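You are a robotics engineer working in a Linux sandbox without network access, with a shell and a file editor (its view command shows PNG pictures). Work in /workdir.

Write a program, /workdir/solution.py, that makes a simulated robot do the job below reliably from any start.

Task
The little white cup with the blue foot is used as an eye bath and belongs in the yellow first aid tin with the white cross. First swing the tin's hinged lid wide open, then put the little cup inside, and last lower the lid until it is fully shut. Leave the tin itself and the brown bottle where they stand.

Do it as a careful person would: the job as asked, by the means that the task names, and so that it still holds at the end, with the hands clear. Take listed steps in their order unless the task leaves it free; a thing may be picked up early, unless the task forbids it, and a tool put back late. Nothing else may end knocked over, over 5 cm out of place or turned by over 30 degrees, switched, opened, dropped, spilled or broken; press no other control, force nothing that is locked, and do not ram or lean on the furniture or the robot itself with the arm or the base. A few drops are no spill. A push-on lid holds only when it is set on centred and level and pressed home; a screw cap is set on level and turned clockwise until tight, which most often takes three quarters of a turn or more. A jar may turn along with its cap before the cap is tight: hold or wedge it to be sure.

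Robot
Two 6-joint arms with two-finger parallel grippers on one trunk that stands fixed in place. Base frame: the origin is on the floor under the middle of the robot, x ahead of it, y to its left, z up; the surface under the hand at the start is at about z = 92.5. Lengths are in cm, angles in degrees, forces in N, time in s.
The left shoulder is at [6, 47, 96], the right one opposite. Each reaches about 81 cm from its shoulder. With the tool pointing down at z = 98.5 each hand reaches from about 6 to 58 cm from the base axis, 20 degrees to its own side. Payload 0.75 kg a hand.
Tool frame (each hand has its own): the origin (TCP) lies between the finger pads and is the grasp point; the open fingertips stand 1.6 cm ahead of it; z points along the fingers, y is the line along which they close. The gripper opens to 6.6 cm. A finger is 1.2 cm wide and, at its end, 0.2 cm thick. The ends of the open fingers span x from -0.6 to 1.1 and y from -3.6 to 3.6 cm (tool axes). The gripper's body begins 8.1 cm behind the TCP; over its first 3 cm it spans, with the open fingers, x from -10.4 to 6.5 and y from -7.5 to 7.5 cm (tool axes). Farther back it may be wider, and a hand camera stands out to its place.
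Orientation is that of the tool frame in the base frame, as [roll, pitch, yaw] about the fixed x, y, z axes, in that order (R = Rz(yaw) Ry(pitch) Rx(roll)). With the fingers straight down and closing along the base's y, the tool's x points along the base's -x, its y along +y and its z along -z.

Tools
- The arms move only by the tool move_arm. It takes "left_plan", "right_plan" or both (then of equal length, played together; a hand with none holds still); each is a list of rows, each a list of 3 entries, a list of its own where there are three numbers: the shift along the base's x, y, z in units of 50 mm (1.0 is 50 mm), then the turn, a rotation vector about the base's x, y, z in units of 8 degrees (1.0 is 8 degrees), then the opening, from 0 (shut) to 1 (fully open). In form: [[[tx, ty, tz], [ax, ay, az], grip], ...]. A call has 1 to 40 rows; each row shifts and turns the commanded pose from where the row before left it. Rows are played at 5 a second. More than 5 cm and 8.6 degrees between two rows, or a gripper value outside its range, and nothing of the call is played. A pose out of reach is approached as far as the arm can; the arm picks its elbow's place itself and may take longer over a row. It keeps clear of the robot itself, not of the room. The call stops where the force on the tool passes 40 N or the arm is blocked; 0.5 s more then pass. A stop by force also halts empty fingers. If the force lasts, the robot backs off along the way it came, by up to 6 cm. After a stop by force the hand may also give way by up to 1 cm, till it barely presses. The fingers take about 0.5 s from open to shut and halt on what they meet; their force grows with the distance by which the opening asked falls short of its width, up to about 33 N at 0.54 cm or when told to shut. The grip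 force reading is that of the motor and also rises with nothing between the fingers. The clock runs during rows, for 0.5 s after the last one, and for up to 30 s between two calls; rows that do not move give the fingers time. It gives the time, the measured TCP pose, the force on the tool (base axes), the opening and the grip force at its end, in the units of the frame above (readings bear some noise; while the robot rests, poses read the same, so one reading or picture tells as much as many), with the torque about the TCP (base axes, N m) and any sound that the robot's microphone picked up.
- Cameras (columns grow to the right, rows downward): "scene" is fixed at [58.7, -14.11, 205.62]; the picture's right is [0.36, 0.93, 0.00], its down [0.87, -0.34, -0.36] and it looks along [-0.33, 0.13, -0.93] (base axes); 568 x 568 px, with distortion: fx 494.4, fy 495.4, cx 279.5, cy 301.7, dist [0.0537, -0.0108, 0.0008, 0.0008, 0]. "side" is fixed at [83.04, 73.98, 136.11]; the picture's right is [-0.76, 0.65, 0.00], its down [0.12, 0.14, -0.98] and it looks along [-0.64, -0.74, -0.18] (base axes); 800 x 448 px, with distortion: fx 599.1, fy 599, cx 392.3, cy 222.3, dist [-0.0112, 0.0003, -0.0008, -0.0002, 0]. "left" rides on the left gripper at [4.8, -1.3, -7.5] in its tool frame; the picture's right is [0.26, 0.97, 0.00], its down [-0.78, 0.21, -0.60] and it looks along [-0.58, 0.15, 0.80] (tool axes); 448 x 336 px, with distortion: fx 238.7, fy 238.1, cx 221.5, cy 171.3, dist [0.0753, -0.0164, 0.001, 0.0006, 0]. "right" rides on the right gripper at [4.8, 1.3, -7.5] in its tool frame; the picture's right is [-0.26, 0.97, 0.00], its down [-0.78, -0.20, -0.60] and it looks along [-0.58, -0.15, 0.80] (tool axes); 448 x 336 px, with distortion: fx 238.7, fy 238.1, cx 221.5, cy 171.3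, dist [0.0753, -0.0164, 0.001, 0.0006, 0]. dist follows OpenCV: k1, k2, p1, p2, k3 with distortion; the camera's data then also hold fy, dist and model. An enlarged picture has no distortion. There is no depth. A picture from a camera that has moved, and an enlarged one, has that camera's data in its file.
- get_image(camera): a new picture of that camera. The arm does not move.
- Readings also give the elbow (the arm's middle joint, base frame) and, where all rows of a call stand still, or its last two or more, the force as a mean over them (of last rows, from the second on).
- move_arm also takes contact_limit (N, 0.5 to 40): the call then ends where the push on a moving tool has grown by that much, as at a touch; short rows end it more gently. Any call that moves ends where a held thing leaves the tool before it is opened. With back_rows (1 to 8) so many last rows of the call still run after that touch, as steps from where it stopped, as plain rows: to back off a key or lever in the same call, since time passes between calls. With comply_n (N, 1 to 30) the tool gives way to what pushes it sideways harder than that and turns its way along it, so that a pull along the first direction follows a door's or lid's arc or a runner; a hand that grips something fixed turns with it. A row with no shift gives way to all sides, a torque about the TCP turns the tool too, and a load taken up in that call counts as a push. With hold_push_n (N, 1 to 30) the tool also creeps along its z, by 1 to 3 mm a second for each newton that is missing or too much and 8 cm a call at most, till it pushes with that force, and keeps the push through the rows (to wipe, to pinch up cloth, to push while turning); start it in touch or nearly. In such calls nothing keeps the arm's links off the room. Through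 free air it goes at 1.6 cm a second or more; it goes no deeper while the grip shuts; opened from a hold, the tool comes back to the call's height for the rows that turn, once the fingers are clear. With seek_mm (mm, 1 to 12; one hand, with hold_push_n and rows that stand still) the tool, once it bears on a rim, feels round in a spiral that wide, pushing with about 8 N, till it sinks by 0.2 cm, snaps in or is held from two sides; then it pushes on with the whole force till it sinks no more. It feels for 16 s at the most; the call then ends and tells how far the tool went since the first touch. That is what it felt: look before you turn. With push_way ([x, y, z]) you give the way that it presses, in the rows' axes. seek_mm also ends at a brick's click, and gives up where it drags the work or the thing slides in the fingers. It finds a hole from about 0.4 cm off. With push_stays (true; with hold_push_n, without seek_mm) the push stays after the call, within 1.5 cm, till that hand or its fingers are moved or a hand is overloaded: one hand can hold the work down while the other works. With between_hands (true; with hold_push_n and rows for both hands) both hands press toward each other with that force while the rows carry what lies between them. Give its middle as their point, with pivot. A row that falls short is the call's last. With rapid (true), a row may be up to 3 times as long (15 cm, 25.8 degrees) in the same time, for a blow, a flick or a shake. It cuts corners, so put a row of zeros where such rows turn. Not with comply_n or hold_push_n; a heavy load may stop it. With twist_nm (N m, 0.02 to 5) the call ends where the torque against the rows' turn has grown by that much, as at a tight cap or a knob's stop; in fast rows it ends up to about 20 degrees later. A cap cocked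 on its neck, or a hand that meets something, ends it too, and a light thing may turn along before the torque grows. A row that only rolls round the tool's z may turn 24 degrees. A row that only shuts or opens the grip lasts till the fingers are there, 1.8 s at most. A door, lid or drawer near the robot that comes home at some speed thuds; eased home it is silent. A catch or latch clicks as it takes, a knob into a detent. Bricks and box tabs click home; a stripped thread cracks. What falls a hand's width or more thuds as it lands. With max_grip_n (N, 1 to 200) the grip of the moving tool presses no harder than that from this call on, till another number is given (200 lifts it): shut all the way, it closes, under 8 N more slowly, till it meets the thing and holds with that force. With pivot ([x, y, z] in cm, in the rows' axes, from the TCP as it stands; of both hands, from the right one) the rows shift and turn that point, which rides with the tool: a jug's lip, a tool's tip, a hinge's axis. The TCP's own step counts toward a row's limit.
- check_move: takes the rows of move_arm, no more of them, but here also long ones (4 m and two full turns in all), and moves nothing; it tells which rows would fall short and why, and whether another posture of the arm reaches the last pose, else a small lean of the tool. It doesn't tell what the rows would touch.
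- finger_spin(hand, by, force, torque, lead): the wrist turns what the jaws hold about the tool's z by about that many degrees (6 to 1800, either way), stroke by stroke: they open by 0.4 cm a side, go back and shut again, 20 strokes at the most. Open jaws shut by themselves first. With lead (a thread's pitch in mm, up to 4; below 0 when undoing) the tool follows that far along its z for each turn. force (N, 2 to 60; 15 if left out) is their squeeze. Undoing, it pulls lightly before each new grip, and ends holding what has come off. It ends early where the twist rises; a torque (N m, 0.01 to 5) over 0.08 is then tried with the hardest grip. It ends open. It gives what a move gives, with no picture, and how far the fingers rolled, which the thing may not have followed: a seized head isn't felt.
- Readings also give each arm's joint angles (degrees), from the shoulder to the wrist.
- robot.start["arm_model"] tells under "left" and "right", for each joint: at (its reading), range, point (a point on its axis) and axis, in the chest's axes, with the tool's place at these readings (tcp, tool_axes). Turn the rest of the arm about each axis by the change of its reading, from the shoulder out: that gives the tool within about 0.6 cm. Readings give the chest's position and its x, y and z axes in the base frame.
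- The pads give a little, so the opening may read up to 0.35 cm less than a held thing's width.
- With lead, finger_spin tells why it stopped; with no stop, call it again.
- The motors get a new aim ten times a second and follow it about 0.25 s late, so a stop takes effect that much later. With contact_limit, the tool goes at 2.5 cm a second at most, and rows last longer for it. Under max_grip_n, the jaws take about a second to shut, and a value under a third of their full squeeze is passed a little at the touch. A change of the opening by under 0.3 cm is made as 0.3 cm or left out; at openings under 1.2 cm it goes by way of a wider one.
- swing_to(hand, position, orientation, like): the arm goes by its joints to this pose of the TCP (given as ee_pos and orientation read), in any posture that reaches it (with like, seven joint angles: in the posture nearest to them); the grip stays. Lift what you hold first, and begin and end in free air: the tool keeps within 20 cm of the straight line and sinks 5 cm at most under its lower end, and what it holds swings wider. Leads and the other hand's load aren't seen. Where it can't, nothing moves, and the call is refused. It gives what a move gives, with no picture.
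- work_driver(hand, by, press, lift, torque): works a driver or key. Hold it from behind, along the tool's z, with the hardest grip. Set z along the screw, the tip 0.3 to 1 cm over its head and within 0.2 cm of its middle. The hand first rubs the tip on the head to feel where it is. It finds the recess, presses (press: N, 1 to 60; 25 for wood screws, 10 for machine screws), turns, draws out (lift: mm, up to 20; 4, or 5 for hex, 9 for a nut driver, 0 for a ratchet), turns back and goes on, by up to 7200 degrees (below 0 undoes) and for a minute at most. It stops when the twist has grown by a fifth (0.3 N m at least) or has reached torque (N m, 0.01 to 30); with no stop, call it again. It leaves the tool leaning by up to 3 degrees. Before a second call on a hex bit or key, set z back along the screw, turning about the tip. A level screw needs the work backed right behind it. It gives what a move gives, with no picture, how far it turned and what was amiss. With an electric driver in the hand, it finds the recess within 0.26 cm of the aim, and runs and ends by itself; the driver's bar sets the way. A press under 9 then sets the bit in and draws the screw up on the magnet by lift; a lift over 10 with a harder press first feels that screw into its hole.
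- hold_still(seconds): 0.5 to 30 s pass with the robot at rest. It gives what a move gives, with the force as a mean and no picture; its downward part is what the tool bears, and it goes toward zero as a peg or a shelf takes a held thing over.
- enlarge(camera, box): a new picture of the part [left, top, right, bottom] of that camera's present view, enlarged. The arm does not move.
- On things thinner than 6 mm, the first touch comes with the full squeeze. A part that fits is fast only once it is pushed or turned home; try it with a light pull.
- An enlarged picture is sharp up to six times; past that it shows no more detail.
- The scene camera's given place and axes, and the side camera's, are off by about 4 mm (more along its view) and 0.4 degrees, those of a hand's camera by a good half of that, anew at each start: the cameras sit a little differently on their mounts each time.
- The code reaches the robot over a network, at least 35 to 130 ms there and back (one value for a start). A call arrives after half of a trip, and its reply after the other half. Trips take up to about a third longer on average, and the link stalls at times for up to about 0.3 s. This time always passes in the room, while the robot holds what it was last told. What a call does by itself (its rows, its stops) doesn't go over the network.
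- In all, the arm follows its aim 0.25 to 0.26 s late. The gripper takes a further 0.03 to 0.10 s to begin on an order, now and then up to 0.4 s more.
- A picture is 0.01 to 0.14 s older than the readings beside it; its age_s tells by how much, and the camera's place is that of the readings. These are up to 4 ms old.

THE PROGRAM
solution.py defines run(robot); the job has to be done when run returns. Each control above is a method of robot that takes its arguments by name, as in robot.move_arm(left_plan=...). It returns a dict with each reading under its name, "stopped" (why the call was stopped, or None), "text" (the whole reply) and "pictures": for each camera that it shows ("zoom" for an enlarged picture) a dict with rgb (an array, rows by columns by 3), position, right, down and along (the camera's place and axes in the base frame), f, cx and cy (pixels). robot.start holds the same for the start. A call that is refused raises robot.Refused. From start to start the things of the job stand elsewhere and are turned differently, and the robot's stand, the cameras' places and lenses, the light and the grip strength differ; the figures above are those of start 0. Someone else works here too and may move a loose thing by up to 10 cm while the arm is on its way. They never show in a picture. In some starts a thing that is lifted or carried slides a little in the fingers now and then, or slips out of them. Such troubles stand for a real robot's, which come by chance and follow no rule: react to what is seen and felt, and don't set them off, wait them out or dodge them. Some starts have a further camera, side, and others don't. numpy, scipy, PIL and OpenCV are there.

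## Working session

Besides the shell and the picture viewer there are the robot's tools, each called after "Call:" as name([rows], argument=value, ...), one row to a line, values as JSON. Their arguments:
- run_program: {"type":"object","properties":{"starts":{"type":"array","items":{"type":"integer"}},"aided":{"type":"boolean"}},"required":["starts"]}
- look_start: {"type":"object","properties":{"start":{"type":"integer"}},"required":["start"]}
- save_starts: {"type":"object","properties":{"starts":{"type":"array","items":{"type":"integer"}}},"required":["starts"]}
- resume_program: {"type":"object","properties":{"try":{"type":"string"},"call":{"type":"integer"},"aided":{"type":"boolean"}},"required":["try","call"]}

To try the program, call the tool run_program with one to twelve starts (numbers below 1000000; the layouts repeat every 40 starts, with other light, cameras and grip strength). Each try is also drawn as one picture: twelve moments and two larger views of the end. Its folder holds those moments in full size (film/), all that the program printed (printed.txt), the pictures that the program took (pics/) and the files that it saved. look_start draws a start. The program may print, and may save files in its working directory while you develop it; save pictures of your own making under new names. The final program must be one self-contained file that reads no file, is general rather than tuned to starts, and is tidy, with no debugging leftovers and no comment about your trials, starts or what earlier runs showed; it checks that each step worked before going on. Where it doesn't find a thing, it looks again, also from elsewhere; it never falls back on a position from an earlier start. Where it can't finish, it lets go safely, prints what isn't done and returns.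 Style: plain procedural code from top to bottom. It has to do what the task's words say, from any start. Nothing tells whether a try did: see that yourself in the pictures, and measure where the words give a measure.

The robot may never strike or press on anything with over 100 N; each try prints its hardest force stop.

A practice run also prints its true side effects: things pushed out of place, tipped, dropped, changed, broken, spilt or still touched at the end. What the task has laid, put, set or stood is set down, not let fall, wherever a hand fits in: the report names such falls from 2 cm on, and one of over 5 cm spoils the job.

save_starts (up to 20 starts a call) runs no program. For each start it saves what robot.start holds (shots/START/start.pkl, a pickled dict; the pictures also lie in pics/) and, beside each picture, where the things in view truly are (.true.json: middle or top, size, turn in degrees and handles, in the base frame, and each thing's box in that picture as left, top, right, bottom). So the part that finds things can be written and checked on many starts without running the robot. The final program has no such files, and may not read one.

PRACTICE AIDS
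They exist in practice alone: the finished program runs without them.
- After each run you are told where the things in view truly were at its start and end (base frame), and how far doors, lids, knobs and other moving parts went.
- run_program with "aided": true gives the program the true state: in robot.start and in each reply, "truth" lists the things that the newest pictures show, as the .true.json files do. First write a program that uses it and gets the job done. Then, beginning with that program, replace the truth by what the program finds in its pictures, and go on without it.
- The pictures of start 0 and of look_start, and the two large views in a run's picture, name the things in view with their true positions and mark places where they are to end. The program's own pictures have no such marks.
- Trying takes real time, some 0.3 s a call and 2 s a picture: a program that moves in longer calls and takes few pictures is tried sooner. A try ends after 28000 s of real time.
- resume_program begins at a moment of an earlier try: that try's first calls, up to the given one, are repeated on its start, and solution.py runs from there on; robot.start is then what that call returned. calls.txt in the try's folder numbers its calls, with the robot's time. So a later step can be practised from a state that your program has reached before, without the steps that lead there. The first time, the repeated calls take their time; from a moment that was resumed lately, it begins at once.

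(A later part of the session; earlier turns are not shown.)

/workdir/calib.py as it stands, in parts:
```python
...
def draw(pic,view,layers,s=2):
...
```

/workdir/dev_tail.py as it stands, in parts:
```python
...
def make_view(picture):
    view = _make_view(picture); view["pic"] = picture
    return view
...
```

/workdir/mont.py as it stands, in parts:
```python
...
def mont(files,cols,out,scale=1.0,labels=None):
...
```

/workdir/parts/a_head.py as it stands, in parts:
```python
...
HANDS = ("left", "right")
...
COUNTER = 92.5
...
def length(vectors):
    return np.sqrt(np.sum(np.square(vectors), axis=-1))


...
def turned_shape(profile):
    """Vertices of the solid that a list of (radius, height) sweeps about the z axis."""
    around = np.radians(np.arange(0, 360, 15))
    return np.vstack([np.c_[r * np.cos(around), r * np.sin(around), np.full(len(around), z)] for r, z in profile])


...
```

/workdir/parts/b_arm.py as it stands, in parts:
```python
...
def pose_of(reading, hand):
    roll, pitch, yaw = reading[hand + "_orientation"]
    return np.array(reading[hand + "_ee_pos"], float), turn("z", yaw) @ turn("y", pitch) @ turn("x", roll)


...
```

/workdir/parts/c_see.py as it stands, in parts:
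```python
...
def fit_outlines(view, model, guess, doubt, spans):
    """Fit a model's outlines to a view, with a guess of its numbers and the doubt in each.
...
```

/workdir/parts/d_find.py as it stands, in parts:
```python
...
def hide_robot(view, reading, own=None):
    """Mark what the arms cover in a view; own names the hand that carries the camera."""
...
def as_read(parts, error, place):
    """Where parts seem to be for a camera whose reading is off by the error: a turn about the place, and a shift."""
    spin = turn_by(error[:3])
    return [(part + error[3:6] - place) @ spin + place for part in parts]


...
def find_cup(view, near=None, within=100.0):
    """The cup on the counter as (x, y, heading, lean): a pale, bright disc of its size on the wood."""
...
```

```bash
cd /workdir; cat t_plan.py cal_c.py calib.py dev.py mont.py; ls runs; ls runs/010_start21 | head -50
```

```text
from calib import *
import calib,time
W=pickle.load(open('worlds.pkl','rb'))
CAMS={'left':(np.array([4.8,-1.3,-7.5]),np.array([-.58,.15,.8])),'right':(np.array([4.8,1.3,-7.5]),np.array([-.58,-.15,.8]))}
def hpr(A,yaw=0):
    z=A[:,2];h=np.degrees(np.arctan2(z[1],z[0]));p=np.degrees(np.arcsin(-z[2]))
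    M=aim(h,p,0).T@A;r=np.degrees(np.arctan2(M[1,0],M[0,0]))
    return f"{(h-yaw+180)%360-180:4.0f} {p:2.0f} {r:4.0f}"
if __name__=='__main__':
  for s in map(int,sys.argv[2:]) if sys.argv[2:] else range(40):
    room=dict(W[s],lid=0.,**counter_maps(W[s]['bare']));o=f"{s:2d} tin {room['tin'].round(0)} "
    for w in sys.argv[1]:
        t0=time.time()
        try:
            if w=='o':
                h,A,side,ac=plan_opening(dict(room,lid=0.),CAMS);o+=f"| open {h[0]} {hpr(A,room['tin'][2]+180)} y{ac:5.1f}"
            if w=='c':
                h,A,spot=plan_carrying(dict(room,lid=WIDE_OPEN));o+=f"| cup {room['cup'][:2].round(0)} {h[0]} {hpr(A)} {spot}"
            if w=='s':
                h,A,side,ac=plan_shutting(dict(room,lid=WIDE_OPEN,cup=None));o+=f"| shut {h[0]} {hpr(aim(*A),room['tin'][2]+180)} y{ac:5.1f}"
        except Unfinished as e: o+='| FAIL '+w
        o+=f" c={calib.DBG[-1]:.1f} {time.time()-t0:.0f}s "
    print(o,flush=True)
from calib import *
def prof(n): return [[(2.4,5.2),(n[0],n[1]),(n[2],n[3])],[(n[4],n[3]),(n[4],n[5])],[(n[4],n[5]),(n[6],n[7]),(n[6],0)]]
N=np.array([2.0,2.9,1.2,2.3,.7,1.2,2.0,.15]);V=[]
for R in ('runs/009_start24','runs/010_start24','runs/010_start21'):
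    for r in pickle.load(open(R+'/log.pkl','rb'))['fits']:
        for h in HANDS:
            if h in r.get('pictures',{}):
                c=[t for t in r['truth'] if t['name']=='egg cup']
                if c and c[0]['centre'][2]<95.3 and length(np.array(c[0]['centre'])-r['pictures'][h]['position'])<20 and r[h+'_gripper_width']>6:
                    v=make_view(r['pictures'][h]);hide_robot(v,r,h);cup=np.r_[c[0]['centre'][:2],0,0];s=find_cup(v,cup,5)
                    if s is not None: V.append([r['pictures'][h],v,cup,pose_of(r,h)[0],np.r_[0,0,0,s[:2]-cup[:2],0]])
print(len(V))
def parts(n,cup): return [turned_shape(p)+[cup[0],cup[1],COUNTER] for p in prof(n)]
for it in range(8):
    S=[];L=[]
    for e in V:
        pic,v,cup,pl,err=e
        e[4],q,c,_=fit_outlines(v,lambda x:[(as_read(parts(N,cup),x,pl),v['pale'],v['hidden'])],np.r_[0,0,0,err[3:]],[4,4,4,1.5,1.5,1.5],(16,12,8,5,3,3))
        S.append(fit_outlines(v,lambda n:[(as_read(parts(n,cup),e[4],pl),v['pale'],v['hidden'])],N,[.15]*8,(8,5,3))[0])
        L.append(draw(pic,v,[(as_read(parts(N,cup),e[4],pl),v['pale'],v['hidden'])],2)[:420,250:650])
        if it==7: print(e[4],q,c)
    N=np.mean(S,0);print(N)
mont(L,4,'v/a.png')
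import sys
import glob
DBG=[]
for _f in sorted(glob.glob('/workdir/parts/*.py')): exec(compile(open(_f).read(),_f,'exec'))
np.set_printoptions(suppress=True,precision=2,linewidth=170)
import dev,pickle,glob
from mont import mont
def draw(pic,view,layers,s=2):
    rgb=pic['rgb']
    if 'dist' in pic:
        K=np.array([[pic['f'],0,pic['cx']],[0,pic['fy'],pic['cy']],[0,0,1]]);rgb=cv2.undistort(rgb,K,np.array(pic['dist']))
    im=cv2.resize(rgb[:,:,::-1],None,fx=s,fy=s,interpolation=cv2.INTER_CUBIC)
    for parts,m,h in layers:
        a,b,t,n=outline(view,parts);c=pixels(view,np.vstack(parts))[0];sp=c[a]*(1-t)+c[b]*t
        o,pk,vis=edge_offsets(m,h,sp,n,4)
        for p,oo,k,v in zip(sp,o,pk,vis):
            col=(128,128,128) if not v else (0,255,0) if abs(oo)<1.5 and k>.095 else (255,0,255)
            cv2.circle(im,tuple((((p+.5)*s-.5)*8).astype(int)),10,col,-1,cv2.LINE_AA,3)
    return im
import json,cv2,numpy as np,pickle
def loadpic(png):
    p=json.load(open(png[:-4]+'.json'))
    for k in('position','right','down','along'):p[k]=np.array(p[k])
    p['rgb']=cv2.imread(png)[:,:,::-1].copy()
    return p
def project(p,X):
    d=np.asarray(X,float)-p['position']; z=d@p['along']
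    x=d@p['right']/z;y=d@p['down']/z
    if 'dist' in p:
        k1,k2,p1,p2,k3=p['dist'];r=x*x+y*y;s=1+k1*r+k2*r*r
        x,y=x*s+2*p1*x*y+p2*(r+2*x*x),y*s+p1*(r+2*y*y)+2*p2*x*y
    return np.stack([p['cx']+p['f']*x,p['cy']+p.get('fy',p['f'])*y],-1)
def drawbox(im,p,o,R,lo,hi,col,s=1):
    C=np.array([[a,b,c] for a in(lo[0],hi[0]) for b in(lo[1],hi[1]) for c in(lo[2],hi[2])])
    U=(project(p,C@R.T+o)+0.5)*s-0.5
    for i in range(8):
        for b in(1,2,4):
            if not i&b: cv2.line(im,tuple((U[i]*16).astype(int)),tuple((U[i|b]*16).astype(int)),col,1,cv2.LINE_AA,4)
def Rz(a):
    a=np.radians(a);return np.array([[np.cos(a),-np.sin(a),0],[np.sin(a),np.cos(a),0],[0,0,1]])
def truth(s):
    t={x['name']:x for x in json.load(open(f'shots/{s}/pics/000_scene.true.json'))['things']}
    lid=t['first aid tin lid'];ax=lid['axis']
    h=np.array(lid['handles'][0])-lid['pivot']
    a=np.degrees(np.arctan2(h[1],h[0]));y=t['first aid tin']['yaw']-90
    y=y+180*round((a-y)/180)
    return dict(tin=np.array(t['first aid tin']['centre'][:2]+[92.5]),yaw=(a+y)/2,cup=np.array(t['egg cup']['centre']),bottle=t.get('medicine bottle',{}).get('centre'),all=t)
import sys,cv2,numpy as np
def mont(files,cols,out,scale=1.0,labels=None):
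    ims=[cv2.imread(f) if isinstance(f,str) else f for f in files]
    h=max(i.shape[0] for i in ims);w=max(i.shape[1] for i in ims)
    rows=(len(ims)+cols-1)//cols
    M=np.zeros((rows*h,cols*w,3),np.uint8)
    for k,i in enumerate(ims):
        i=i.copy()
        if labels: cv2.putText(i,str(labels[k]),(5,25),0,0.8,(255,0,255),2)
        M[k//cols*h:k//cols*h+i.shape[0],k%cols*w:k%cols*w+i.shape[1]]=i
    if scale!=1: M=cv2.resize(M,None,fx=scale,fy=scale,interpolation=cv2.INTER_AREA)
    cv2.imwrite(out,M)
if __name__=='__main__':
    mont(sys.argv[4:],int(sys.argv[2]),sys.argv[1],float(sys.argv[3]),[f.split('/')[-1][:-4] for f in sys.argv[4:]])
003_start7
003_start8
004_start0
005_start19
006_start19
008_start24
009_start24
010_start21
010_start24
calls.txt
film
film.png
fit01_tin.png
fit02_tin.png
fit03_tin.png
fit04_tin.png
fit05_tin.png
fit06_tin.png
fit07_cup.png
fit08_cup.png
fit09_cup.png
fit10_tin.png
fit11_tin.png
fit12_tin.png
fit13_tin.png
log.pkl
pics
printed.txt
solution.py
```

View /workdir/runs/010_start21/film.png

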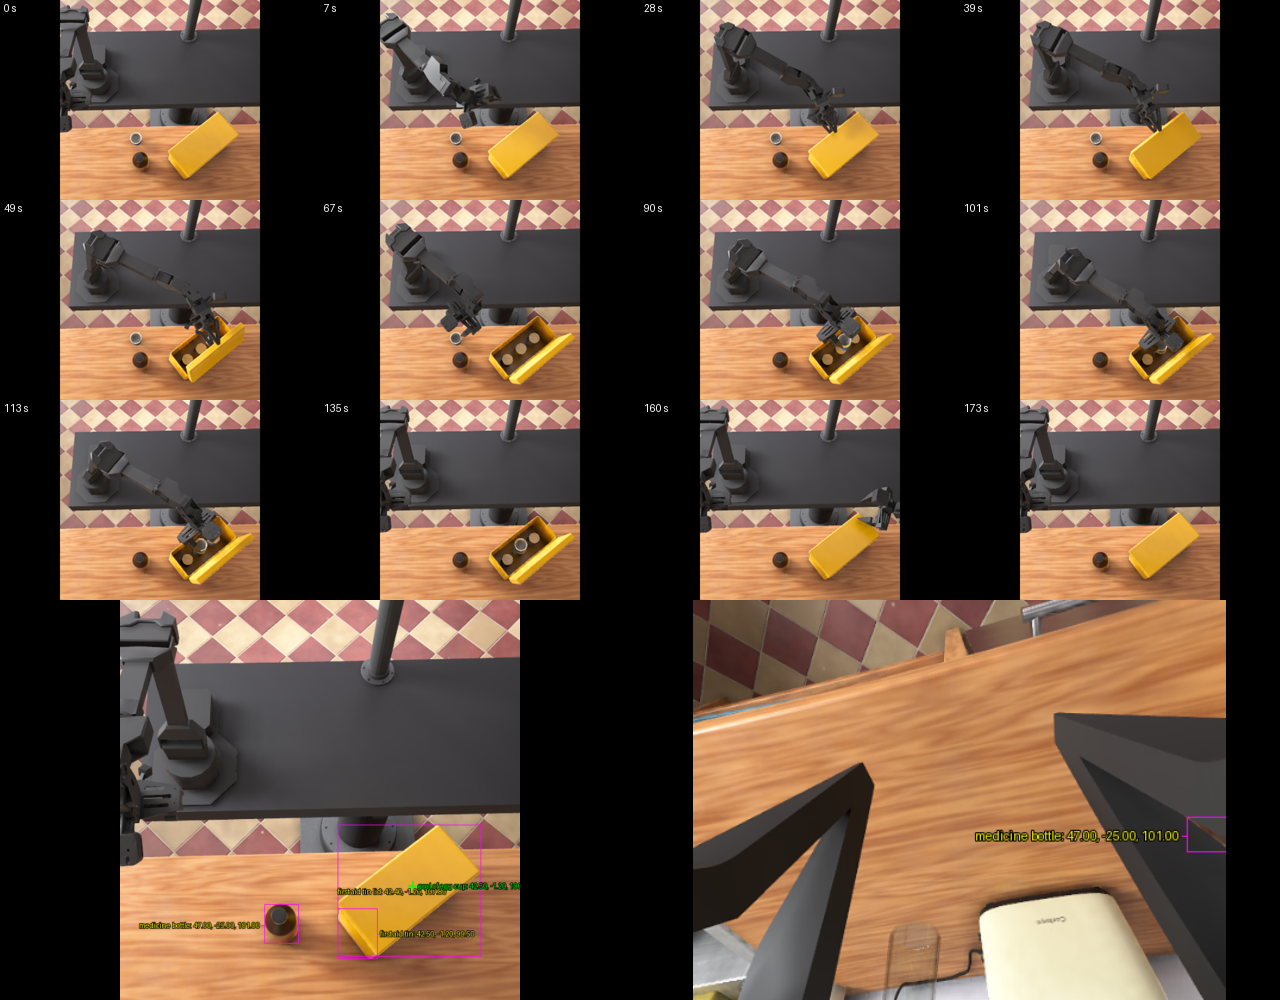

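```bash
cd /workdir; cat runs/010_start21/printed.txt | cut -c1-200; python3 - <<'E'
import json
d=json.load(open('shots/21/pics/000_scene.true.json'))
for t in d['things']: print(t)
E
```

```text
    TRUE first aid tin lid (-0.0,)
    TRUE egg cup (37.2, -27.1, 95.1, 0, 0)
    TRUE first aid tin (42.3, -1.4, 99.5, 0, -53.0)
    TRUE medicine bottle (47.0, -25.0, 101.0, 0, 0)
scene side 0
plan_look t=None calls 0 cost 0.0 right [ 28.97 -12.96 116.91] hpr(90,45,90)
travel t=7.7 calls 2 off 0.30 at [ 28.97 -12.96 116.91]
  FIT 1 tin [-0.05 -0.56  0.48 -0.25  1.01 -0.37 -0.  ] share 0.83 n 101 sd [0.83 0.65 0.79 0.56 0.57 0.43 0.01]
hand side -1
survey t=None calls 2 
plan_opening t=None calls 0 cost 0.0 right hpr(26,8,-90) 1 0.0
travel t=17.7 calls 2 off 0.07 at [ 30.73 -10.1  108.76]
  FIT 2 tin [-1.72  0.4  -2.29 -0.33  1.18 -0.08 -0.  ] share 1.00 n 207 sd [0.28 0.33 0.35 0.16 0.14 0.19 0.01]
creep t=21.0 calls 4 off 0.13 at [ 34.47  -5.9  106.95]
  FIT 3 tin [-1.23  0.09 -2.08 -0.44  1.47  0.05 -0.  ] share 0.97 n 202 sd [0.22 0.25 0.18 0.06 0.07 0.13 0.01]
creep t=24.9 calls 5 off 0.09 at [ 35.91  -4.79 107.76]
  FIT 4 tin [-1.02 -0.06 -1.94 -0.53  1.51  0.08 -0.  ] share 0.98 n 174 sd [0.26 0.28 0.16 0.06 0.05 0.14 0.01]
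    TRUE first aid tin (42.3, -1.4, 99.5, 0, -54.0)
    TRUE first aid tin (42.4, -1.3, 99.5, 0, -54.0)
    TRUE first aid tin (42.5, -1.2, 99.5, 0, -54.0)
    TRUE first aid tin lid (2.0,)
    TRUE first aid tin lid (3.4,)
    TRUE first aid tin lid (6.8,)
    TRUE first aid tin lid (8.8,)
    TRUE first aid tin lid (11.1,)
    TRUE first aid tin lid (12.6,)
creep t=37.8 calls 17 off 0.12 at [ 36.83  -4.09 112.92]
  FIT 5 tin [-1.34 -0.12 -1.37 -0.34  1.82  0.05 12.7 ] share 0.96 n 140 sd [0.38 0.51 0.47 0.16 0.13 0.25 0.31]
    TRUE first aid tin lid (20,)
    TRUE first aid tin lid (40,)
    TRUE first aid tin (42.6, -1.2, 99.5, 0, -54.0)
    TRUE first aid tin (42.6, -1.1, 99.5, 0, -54.0)
    TRUE first aid tin (42.5, -1.2, 99.5, 0, -54.0)
    TRUE first aid tin lid (60,)
    TRUE first aid tin lid (80,)
    TRUE first aid tin (42.6, -1.2, 99.5, 0, -54.0)
    TRUE first aid tin lid (91.2,)
    TRUE first aid tin lid (96.1,)
creep t=53.0 calls 20 off 0.11 at [ 46.13   2.66 119.96]
    TRUE first aid tin lid (96.8,)
creep t=56.0 calls 4 off 0.18 at [ 40.55  -0.54 120.51]
  FIT 6 tin [-1.07  0.09 -1.5  -0.39  1.44  0.1  97.01] share 0.99 n 93 sd [0.4  0.49 0.55 0.23 0.3  0.27 1.96]
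open_lid t=None calls 52 
plan_carrying t=None calls 0 cost 1.3 right hpr(-50,61,0) None
travel t=67.8 calls 2 off 0.39 at [ 35.61 -25.38 103.64]
  FIT 7 cup [-0.96  0.84  0.51 -0.43  0.58  0.18] share 1.00 n 68 sd [1.28 0.93 3.08 0.66 0.69 0.34]
creep t=69.5 calls 2 off 0.11 at [ 36.44 -25.85 100.72]
  FIT 8 cup [-1.46  0.74  0.65 -0.47  0.48  0.25] share 0.89 n 87 sd [0.74 0.54 1.61 0.33 0.36 0.16]
creep t=72.6 calls 4 off 0.19 at [ 37.44 -27.09  97.64]
  FIT 9 cup [-1.75  0.49  0.6  -0.41  0.49  0.3 ] share 0.84 n 102 sd [0.65 0.4  1.62 0.25 0.28 0.11]
    TRUE egg cup (37.1, -27.2, 95.2, 2, 0)
width 4.28
    TRUE egg cup (36.9, -27.4, 95.8, 0, 0)
    TRUE egg cup (37.1, -27.2, 96.4, 1, 0)
    TRUE egg cup (37.3, -27.0, 98.4, 1, 0)
    TRUE egg cup (37.1, -26.9, 100.2, 1, 0)
creep t=77.2 calls 4 off 0.07 at [ 37.44 -27.09 102.64]
pick_cup t=None calls 13 
    TRUE egg cup (42.6, -2.9, 111.9, 15, 0)
    TRUE egg cup (43.0, -2.4, 110.5, 16, 0)
    TRUE egg cup (42.8, -2.8, 111.0, 17, 0)
travel t=86.1 calls 3 off 0.53 at [ 42.52  -2.8  113.88]
  FIT 10 tin [-0.92  0.93 -0.02 -0.56  1.22 -0.29 98.56] share 0.59 n 151 sd [0.77 0.9  0.66 0.39 0.49 0.37 1.52]
    TRUE egg cup (42.2, -2.0, 111.6, 18, 0)
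    TRUE egg cup (42.3, -1.6, 112.5, 19, 0)
    TRUE egg cup (42.3, -1.5, 112.0, 19, 0)
    TRUE egg cup (42.4, -1.4, 111.8, 18, 0)
    TRUE egg cup (42.5, -1.5, 110.5, 17, 0)
    TRUE egg cup (42.4, -1.6, 109.5, 15, 0)
    TRUE egg cup (42.2, -1.7, 108.1, 12, 0)
    TRUE egg cup (42.2, -1.7, 108.0, 12, 0)
    TRUE egg cup (42.5, -1.7, 108.3, 13, 0)
creep t=93.2 calls 9 off 0.26 at [ 42.25  -1.29 110.89]
  FIT 11 tin [-0.69  1.02 -0.   -0.6   1.33 -0.23 98.53] share 0.46 n 90 sd [0.38 0.52 0.37 0.22 0.23 0.19 0.89]
    TRUE egg cup (42.4, -1.5, 107.6, 12, 0)
    TRUE egg cup (42.3, -1.5, 107.6, 12, 0)
    TRUE egg cup (42.5, -1.6, 107.4, 12, 0)
    TRUE egg cup (42.2, -1.9, 106.2, 9, 0)
    TRUE egg cup (42.3, -1.8, 106.4, 9, 0)
    TRUE egg cup (42.2, -1.6, 105.6, 8, 0)
    TRUE egg cup (42.2, -1.6, 104.8, 7, 0)
    TRUE egg cup (42.1, -1.7, 104.0, 6, 0)
    TRUE egg cup (42.2, -1.6, 103.4, 5, 0)
    TRUE egg cup (42.1, -1.8, 102.4, 3, 0)
creep t=101.2 calls 10 off 0.19 at [ 42.37  -1.14 104.87]
    TRUE egg cup (42.0, -1.8, 102.4, 3, 0)
    TRUE egg cup (42.0, -1.9, 102.4, 3, 0)
creep t=116.6 calls 17 off 0.35 at [ 42.18  -1.29 113.94]
put_cup t=None calls 41 
plan_shutting t=None calls 0 cost 0.6 left [-105.   25.    0.] 1 -10.0
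travel t=128.4 calls 2 off 0.46 at [ 30.06 -47.03 115.81]
travel t=136.1 calls 2 off 0.04 at [ 43.92  17.57 119.48]
  FIT 12 tin [-3.68 -2.64 -0.49 -0.14  0.53 -0.36 96.01] share 0.74 n 69 sd [0.95 1.39 0.97 0.62 0.56 0.59 1.86]
    TRUE first aid tin lid (96.6,)
    TRUE first aid tin (42.5, -1.2, 99.5, 0, -54.0)
    TRUE first aid tin lid (91.9,)
    TRUE first aid tin lid (80,)
    TRUE first aid tin lid (60,)
    TRUE first aid tin lid (40,)
    TRUE first aid tin lid (20,)
    TRUE first aid tin lid (13.0,)
    TRUE first aid tin lid (4.6,)
    TRUE first aid tin lid (-0.0,)
    NOTE 155.3 None heard: thud
creep t=158.3 calls 29 off 0.74 at [ 30.05   6.29 109.36]
creep t=165.5 calls 6 off 0.26 at [ 30.78   9.02 114.19]
  FIT 13 tin [-3.58 -1.98 -1.12  0.11  0.47 -0.33  0.22] share 0.58 n 31 sd [0.72 0.65 0.67 0.31 0.36 0.35 2.41]
travel t=173.3 calls 2 off 0.41 at [ 30.04  47.05 115.77]
shut_lid t=173.3 calls 44 
{'name': 'first aid tin lid', 'centre': [42.2, -1.5, 107.8], 'handles': [[37.5, -5.0, 107.5]], 'moves': 'turns', 'axis': [-0.59, 0.8, 0.0], 'pivot': [46.7, 1.9, 106.6], 'now': -0.0, 'shut_open': [0.0, 100.0], 'box': [307, 318, 509, 505]}
{'name': 'egg cup', 'centre': [37.2, -27.1, 95.1], 'size': [4.8, 4.8, 5.2], 'yaw': -92.0, 'tilt': 0, 'foot_top_z': [92.5, 97.7], 'box': [199, 376, 232, 413]}
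{'name': 'first aid tin', 'centre': [42.3, -1.4, 99.5], 'size': [24.0, 11.0, 14.0], 'yaw': -53.0, 'tilt': 0, 'foot_top_z': [92.5, 106.5], 'box': [308, 438, 363, 508]}
{'name': 'medicine bottle', 'centre': [47.0, -25.0, 101.0], 'size': [6.0, 6.0, 17.0], 'yaw': -90.0, 'tilt': 0, 'foot_top_z': [92.5, 109.5], 'box': [205, 432, 253, 487]}
```

```bash
cd /workdir; cat > cal_c.py <<'E'
from calib import *
def prof(n): return [[(2.4,5.2),(n[0],n[1]),(n[2],n[3])],[(n[4],n[3]),(n[4],n[5])],[(n[4],n[5]),(n[6],n[7]),(n[6],0)]]
N=np.array([2.0,2.9,1.2,2.3,.7,1.2,2.0,.15]);V=[]
for R in ('runs/009_start24','runs/010_start24','runs/010_start21'):
    lg=pickle.load(open(R+'/log.pkl','rb'))
    for r in lg['fits']:
        for h in HANDS:
            if h in r.get('pictures',{}):
                pic=r['pictures'][h]
                rd=min((m[1] for m in lg['moves']),key=lambda m:length(pose_of(m,h)[0]+pose_of(m,h)[1]@[4.8,1.3 if h=='right' else -1.3,-7.5]-pic['position']))
                c=[t for t in r['truth'] if t['name']=='egg cup']
                if c and c[0]['centre'][2]<95.3 and length(np.array(c[0]['centre'])-pic['position'])<20 and rd[h+'_gripper_width']>6:
                    v=make_view(pic);hide_robot(v,rd,h);cup=np.r_[c[0]['centre'][:2],0,0];s=find_cup(v,cup,5)
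                    if s is not None: V.append([pic,v,cup,pose_of(rd,h)[0],np.r_[0,0,0,s[:2]-cup[:2],0]])
print(len(V))
def parts(n,cup): return [turned_shape(p)+[cup[0],cup[1],COUNTER] for p in prof(n)]
for it in range(8):
    S=[];L=[]
    for e in V:
        pic,v,cup,pl,err=e
        e[4],q,c,_=fit_outlines(v,lambda x:[(as_read(parts(N,cup),x,pl),v['pale'],v['hidden'])],np.r_[0,0,0,err[3:]],[4,4,4,1.5,1.5,1.5],(16,12,8,5,3,3))
        S.append(fit_outlines(v,lambda n:[(as_read(parts(n,cup),e[4],pl),v['pale'],v['hidden'])],N,[.15]*8,(8,5,3))[0])
        L.append(draw(pic,v,[(as_read(parts(N,cup),e[4],pl),v['pale'],v['hidden'])],2)[:420,250:650])
        if it==7: print(e[4],q,c)
    N=np.mean(S,0);print(N)
mont(L,4,'v/a.png')
E
python3 cal_c.py
```

```text
5
[2.   2.91 1.2  2.3  0.7  1.2  2.   0.13]
[2.01 2.91 1.2  2.3  0.7  1.2  1.99 0.11]
[2.01 2.92 1.2  2.3  0.7  1.2  1.99 0.09]
[2.01 2.93 1.2  2.3  0.7  1.2  1.99 0.08]
[2.01 2.93 1.2  2.3  0.7  1.2  1.99 0.06]
[2.01 2.94 1.2  2.3  0.7  1.2  1.99 0.05]
[2.01 2.95 1.2  2.3  0.7  1.2  1.99 0.04]
[ 0.4  -3.29 -0.14  0.09  0.98 -0.46] 1.0 76
[ 0.41 -1.63 -0.    0.02  1.06 -0.23] 1.0 55
[ 0.26 -3.26 -0.22  0.08  0.99 -0.44] 1.0 78
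[-0.54  1.47  0.28  0.03  0.32  0.3 ] 0.9420289855072463 65
[-1.17  1.29 -0.08  0.02  0.27  0.26] 0.8865979381443299 86
[2.01 2.96 1.2  2.3  0.7  1.2  1.99 0.03]
```

View /workdir/v/a.png

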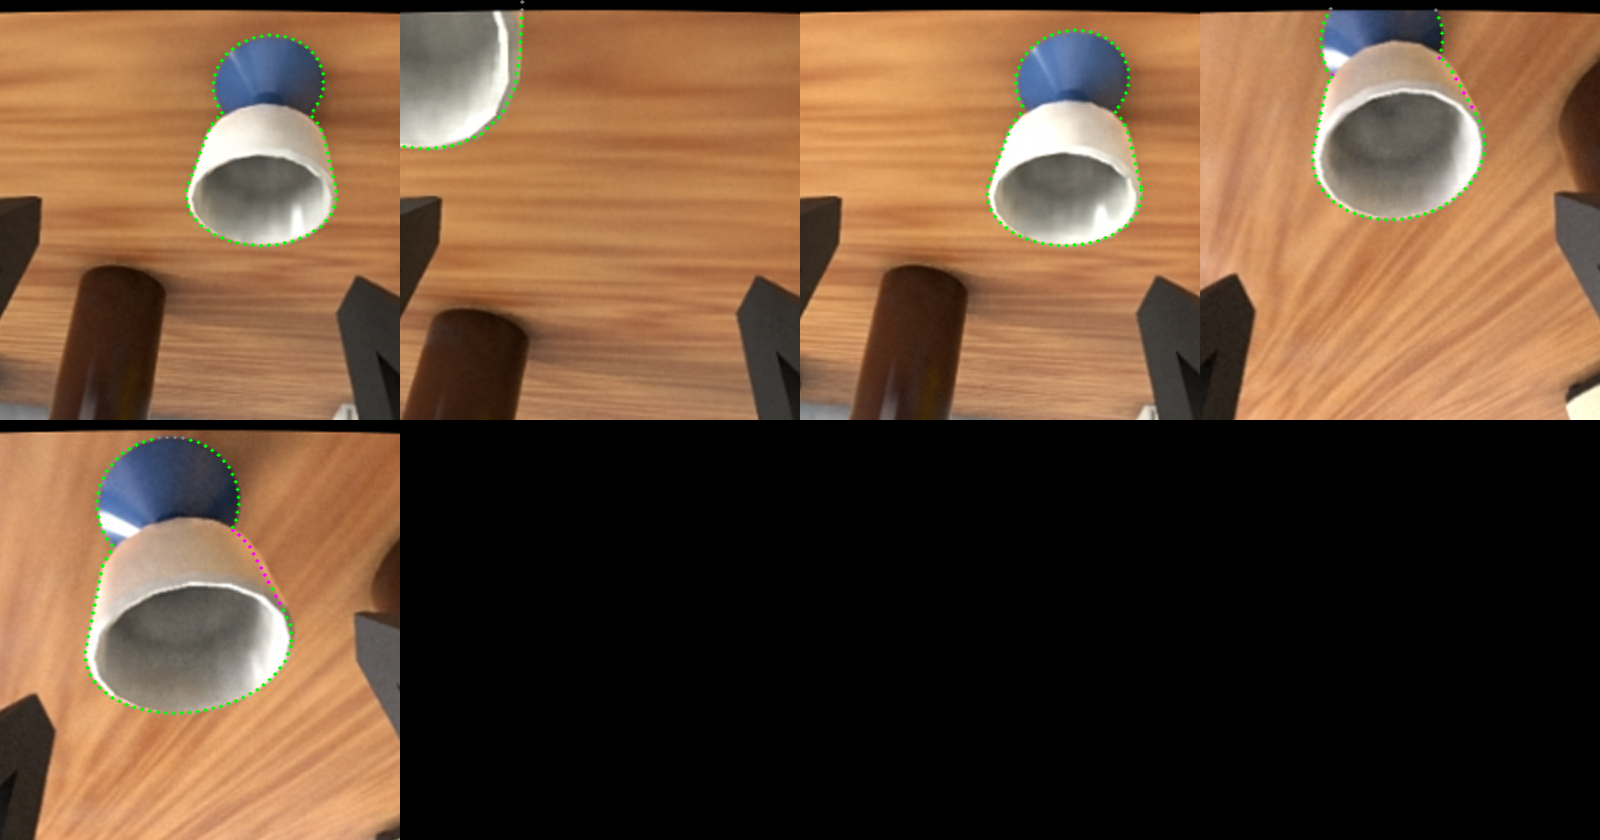

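```bash
cd /workdir; sed -i 's/^CUP = .*/CUP = [[(2.4, 5.2), (2.0, 2.9), (1.2, 2.3)], [(0.7, 2.3), (0.7, 1.2)], [(0.7, 1.2), (2.0, 0.0)]]/' parts/a_head.py; ls runs/010_start21/pics runs/010_start24/pics | tr '\n' ' '; ls runs/010_start24/; python3 mont.py v/a.png 3 1 runs/010_start21/fit10_tin.png runs/010_start21/fit11_tin.png runs/010_start21/fit12_tin.png runs/010_start24/fit1[1-3]*.png
```

```text
runs/010_start21/pics: 000_left.json 000_left.png 000_right.json 000_right.png 000_scene.json 000_scene.png 000_side.json 000_side.png 001_scene.json 001_scene.png 002_zoom.json 002_zoom.png 006_right.json 006_right.png 010_right.json 010_right.png 015_right.json 015_right.png 022_right.json 022_right.png 042_right.json 042_right.png 071_right.json 071_right.png 075_right.json 075_right.png 078_right.json 078_right.png 084_right.json 084_right.png 090_right.json 090_right.png 095_right.json 095_right.png 106_right.json 106_right.png 119_right.json 119_right.png 121_right.json 121_right.png 142_right.json 142_right.png 149_left.json 149_left.png 191_left.json 191_left.png  runs/010_start24/pics: 000_left.json 000_left.png 000_right.json 000_right.png 000_scene.json 000_scene.png 000_side.json 000_side.png 001_scene.json 001_scene.png 002_zoom.json 002_zoom.png 006_left.json 006_left.png 010_left.json 010_left.png 015_left.json 015_left.png 027_left.json 027_left.png 050_left.json 050_left.png 078_left.json 078_left.png 083_left.json 083_left.png 087_left.json 087_left.png 100_left.json 100_left.png 104_left.json 104_left.png 108_left.json 108_left.png 118_left.json 118_left.png 128_left.json 128_left.png 130_left.json 130_left.png 149_left.json 149_left.png 153_left.json 153_left.png calls.txt
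film
film.png
fit01_tin.png
fit02_tin.png
fit03_tin.png
fit04_tin.png
fit05_tin.png
fit06_tin.png
fit07_cup.png
fit08_cup.png
fit09_cup.png
fit10_tin.png
fit11_tin.png
fit12_tin.png
log.pkl
pics
printed.txt
solution.py
```

```bash
cd /workdir; A=runs/010_start21; B=runs/010_start24; python3 mont.py v/a.png 4 0.9 $A/fit10_tin.png $A/fit11_tin.png $A/pics/119_right.png $A/pics/142_right.png $B/fit11_tin.png $B/fit12_tin.png $B/pics/128_left.png $B/pics/149_left.png; python3 - <<'E'
import cv2
for f in ('runs/010_start21/pics/095_right.png','runs/010_start21/pics/142_right.png','runs/010_start24/pics/108_left.png','runs/010_start24/pics/149_left.png'):
    print(cv2.imread(f).shape)
E
```

```text
(336, 448, 3)
(336, 448, 3)
(336, 448, 3)
(336, 448, 3)
```

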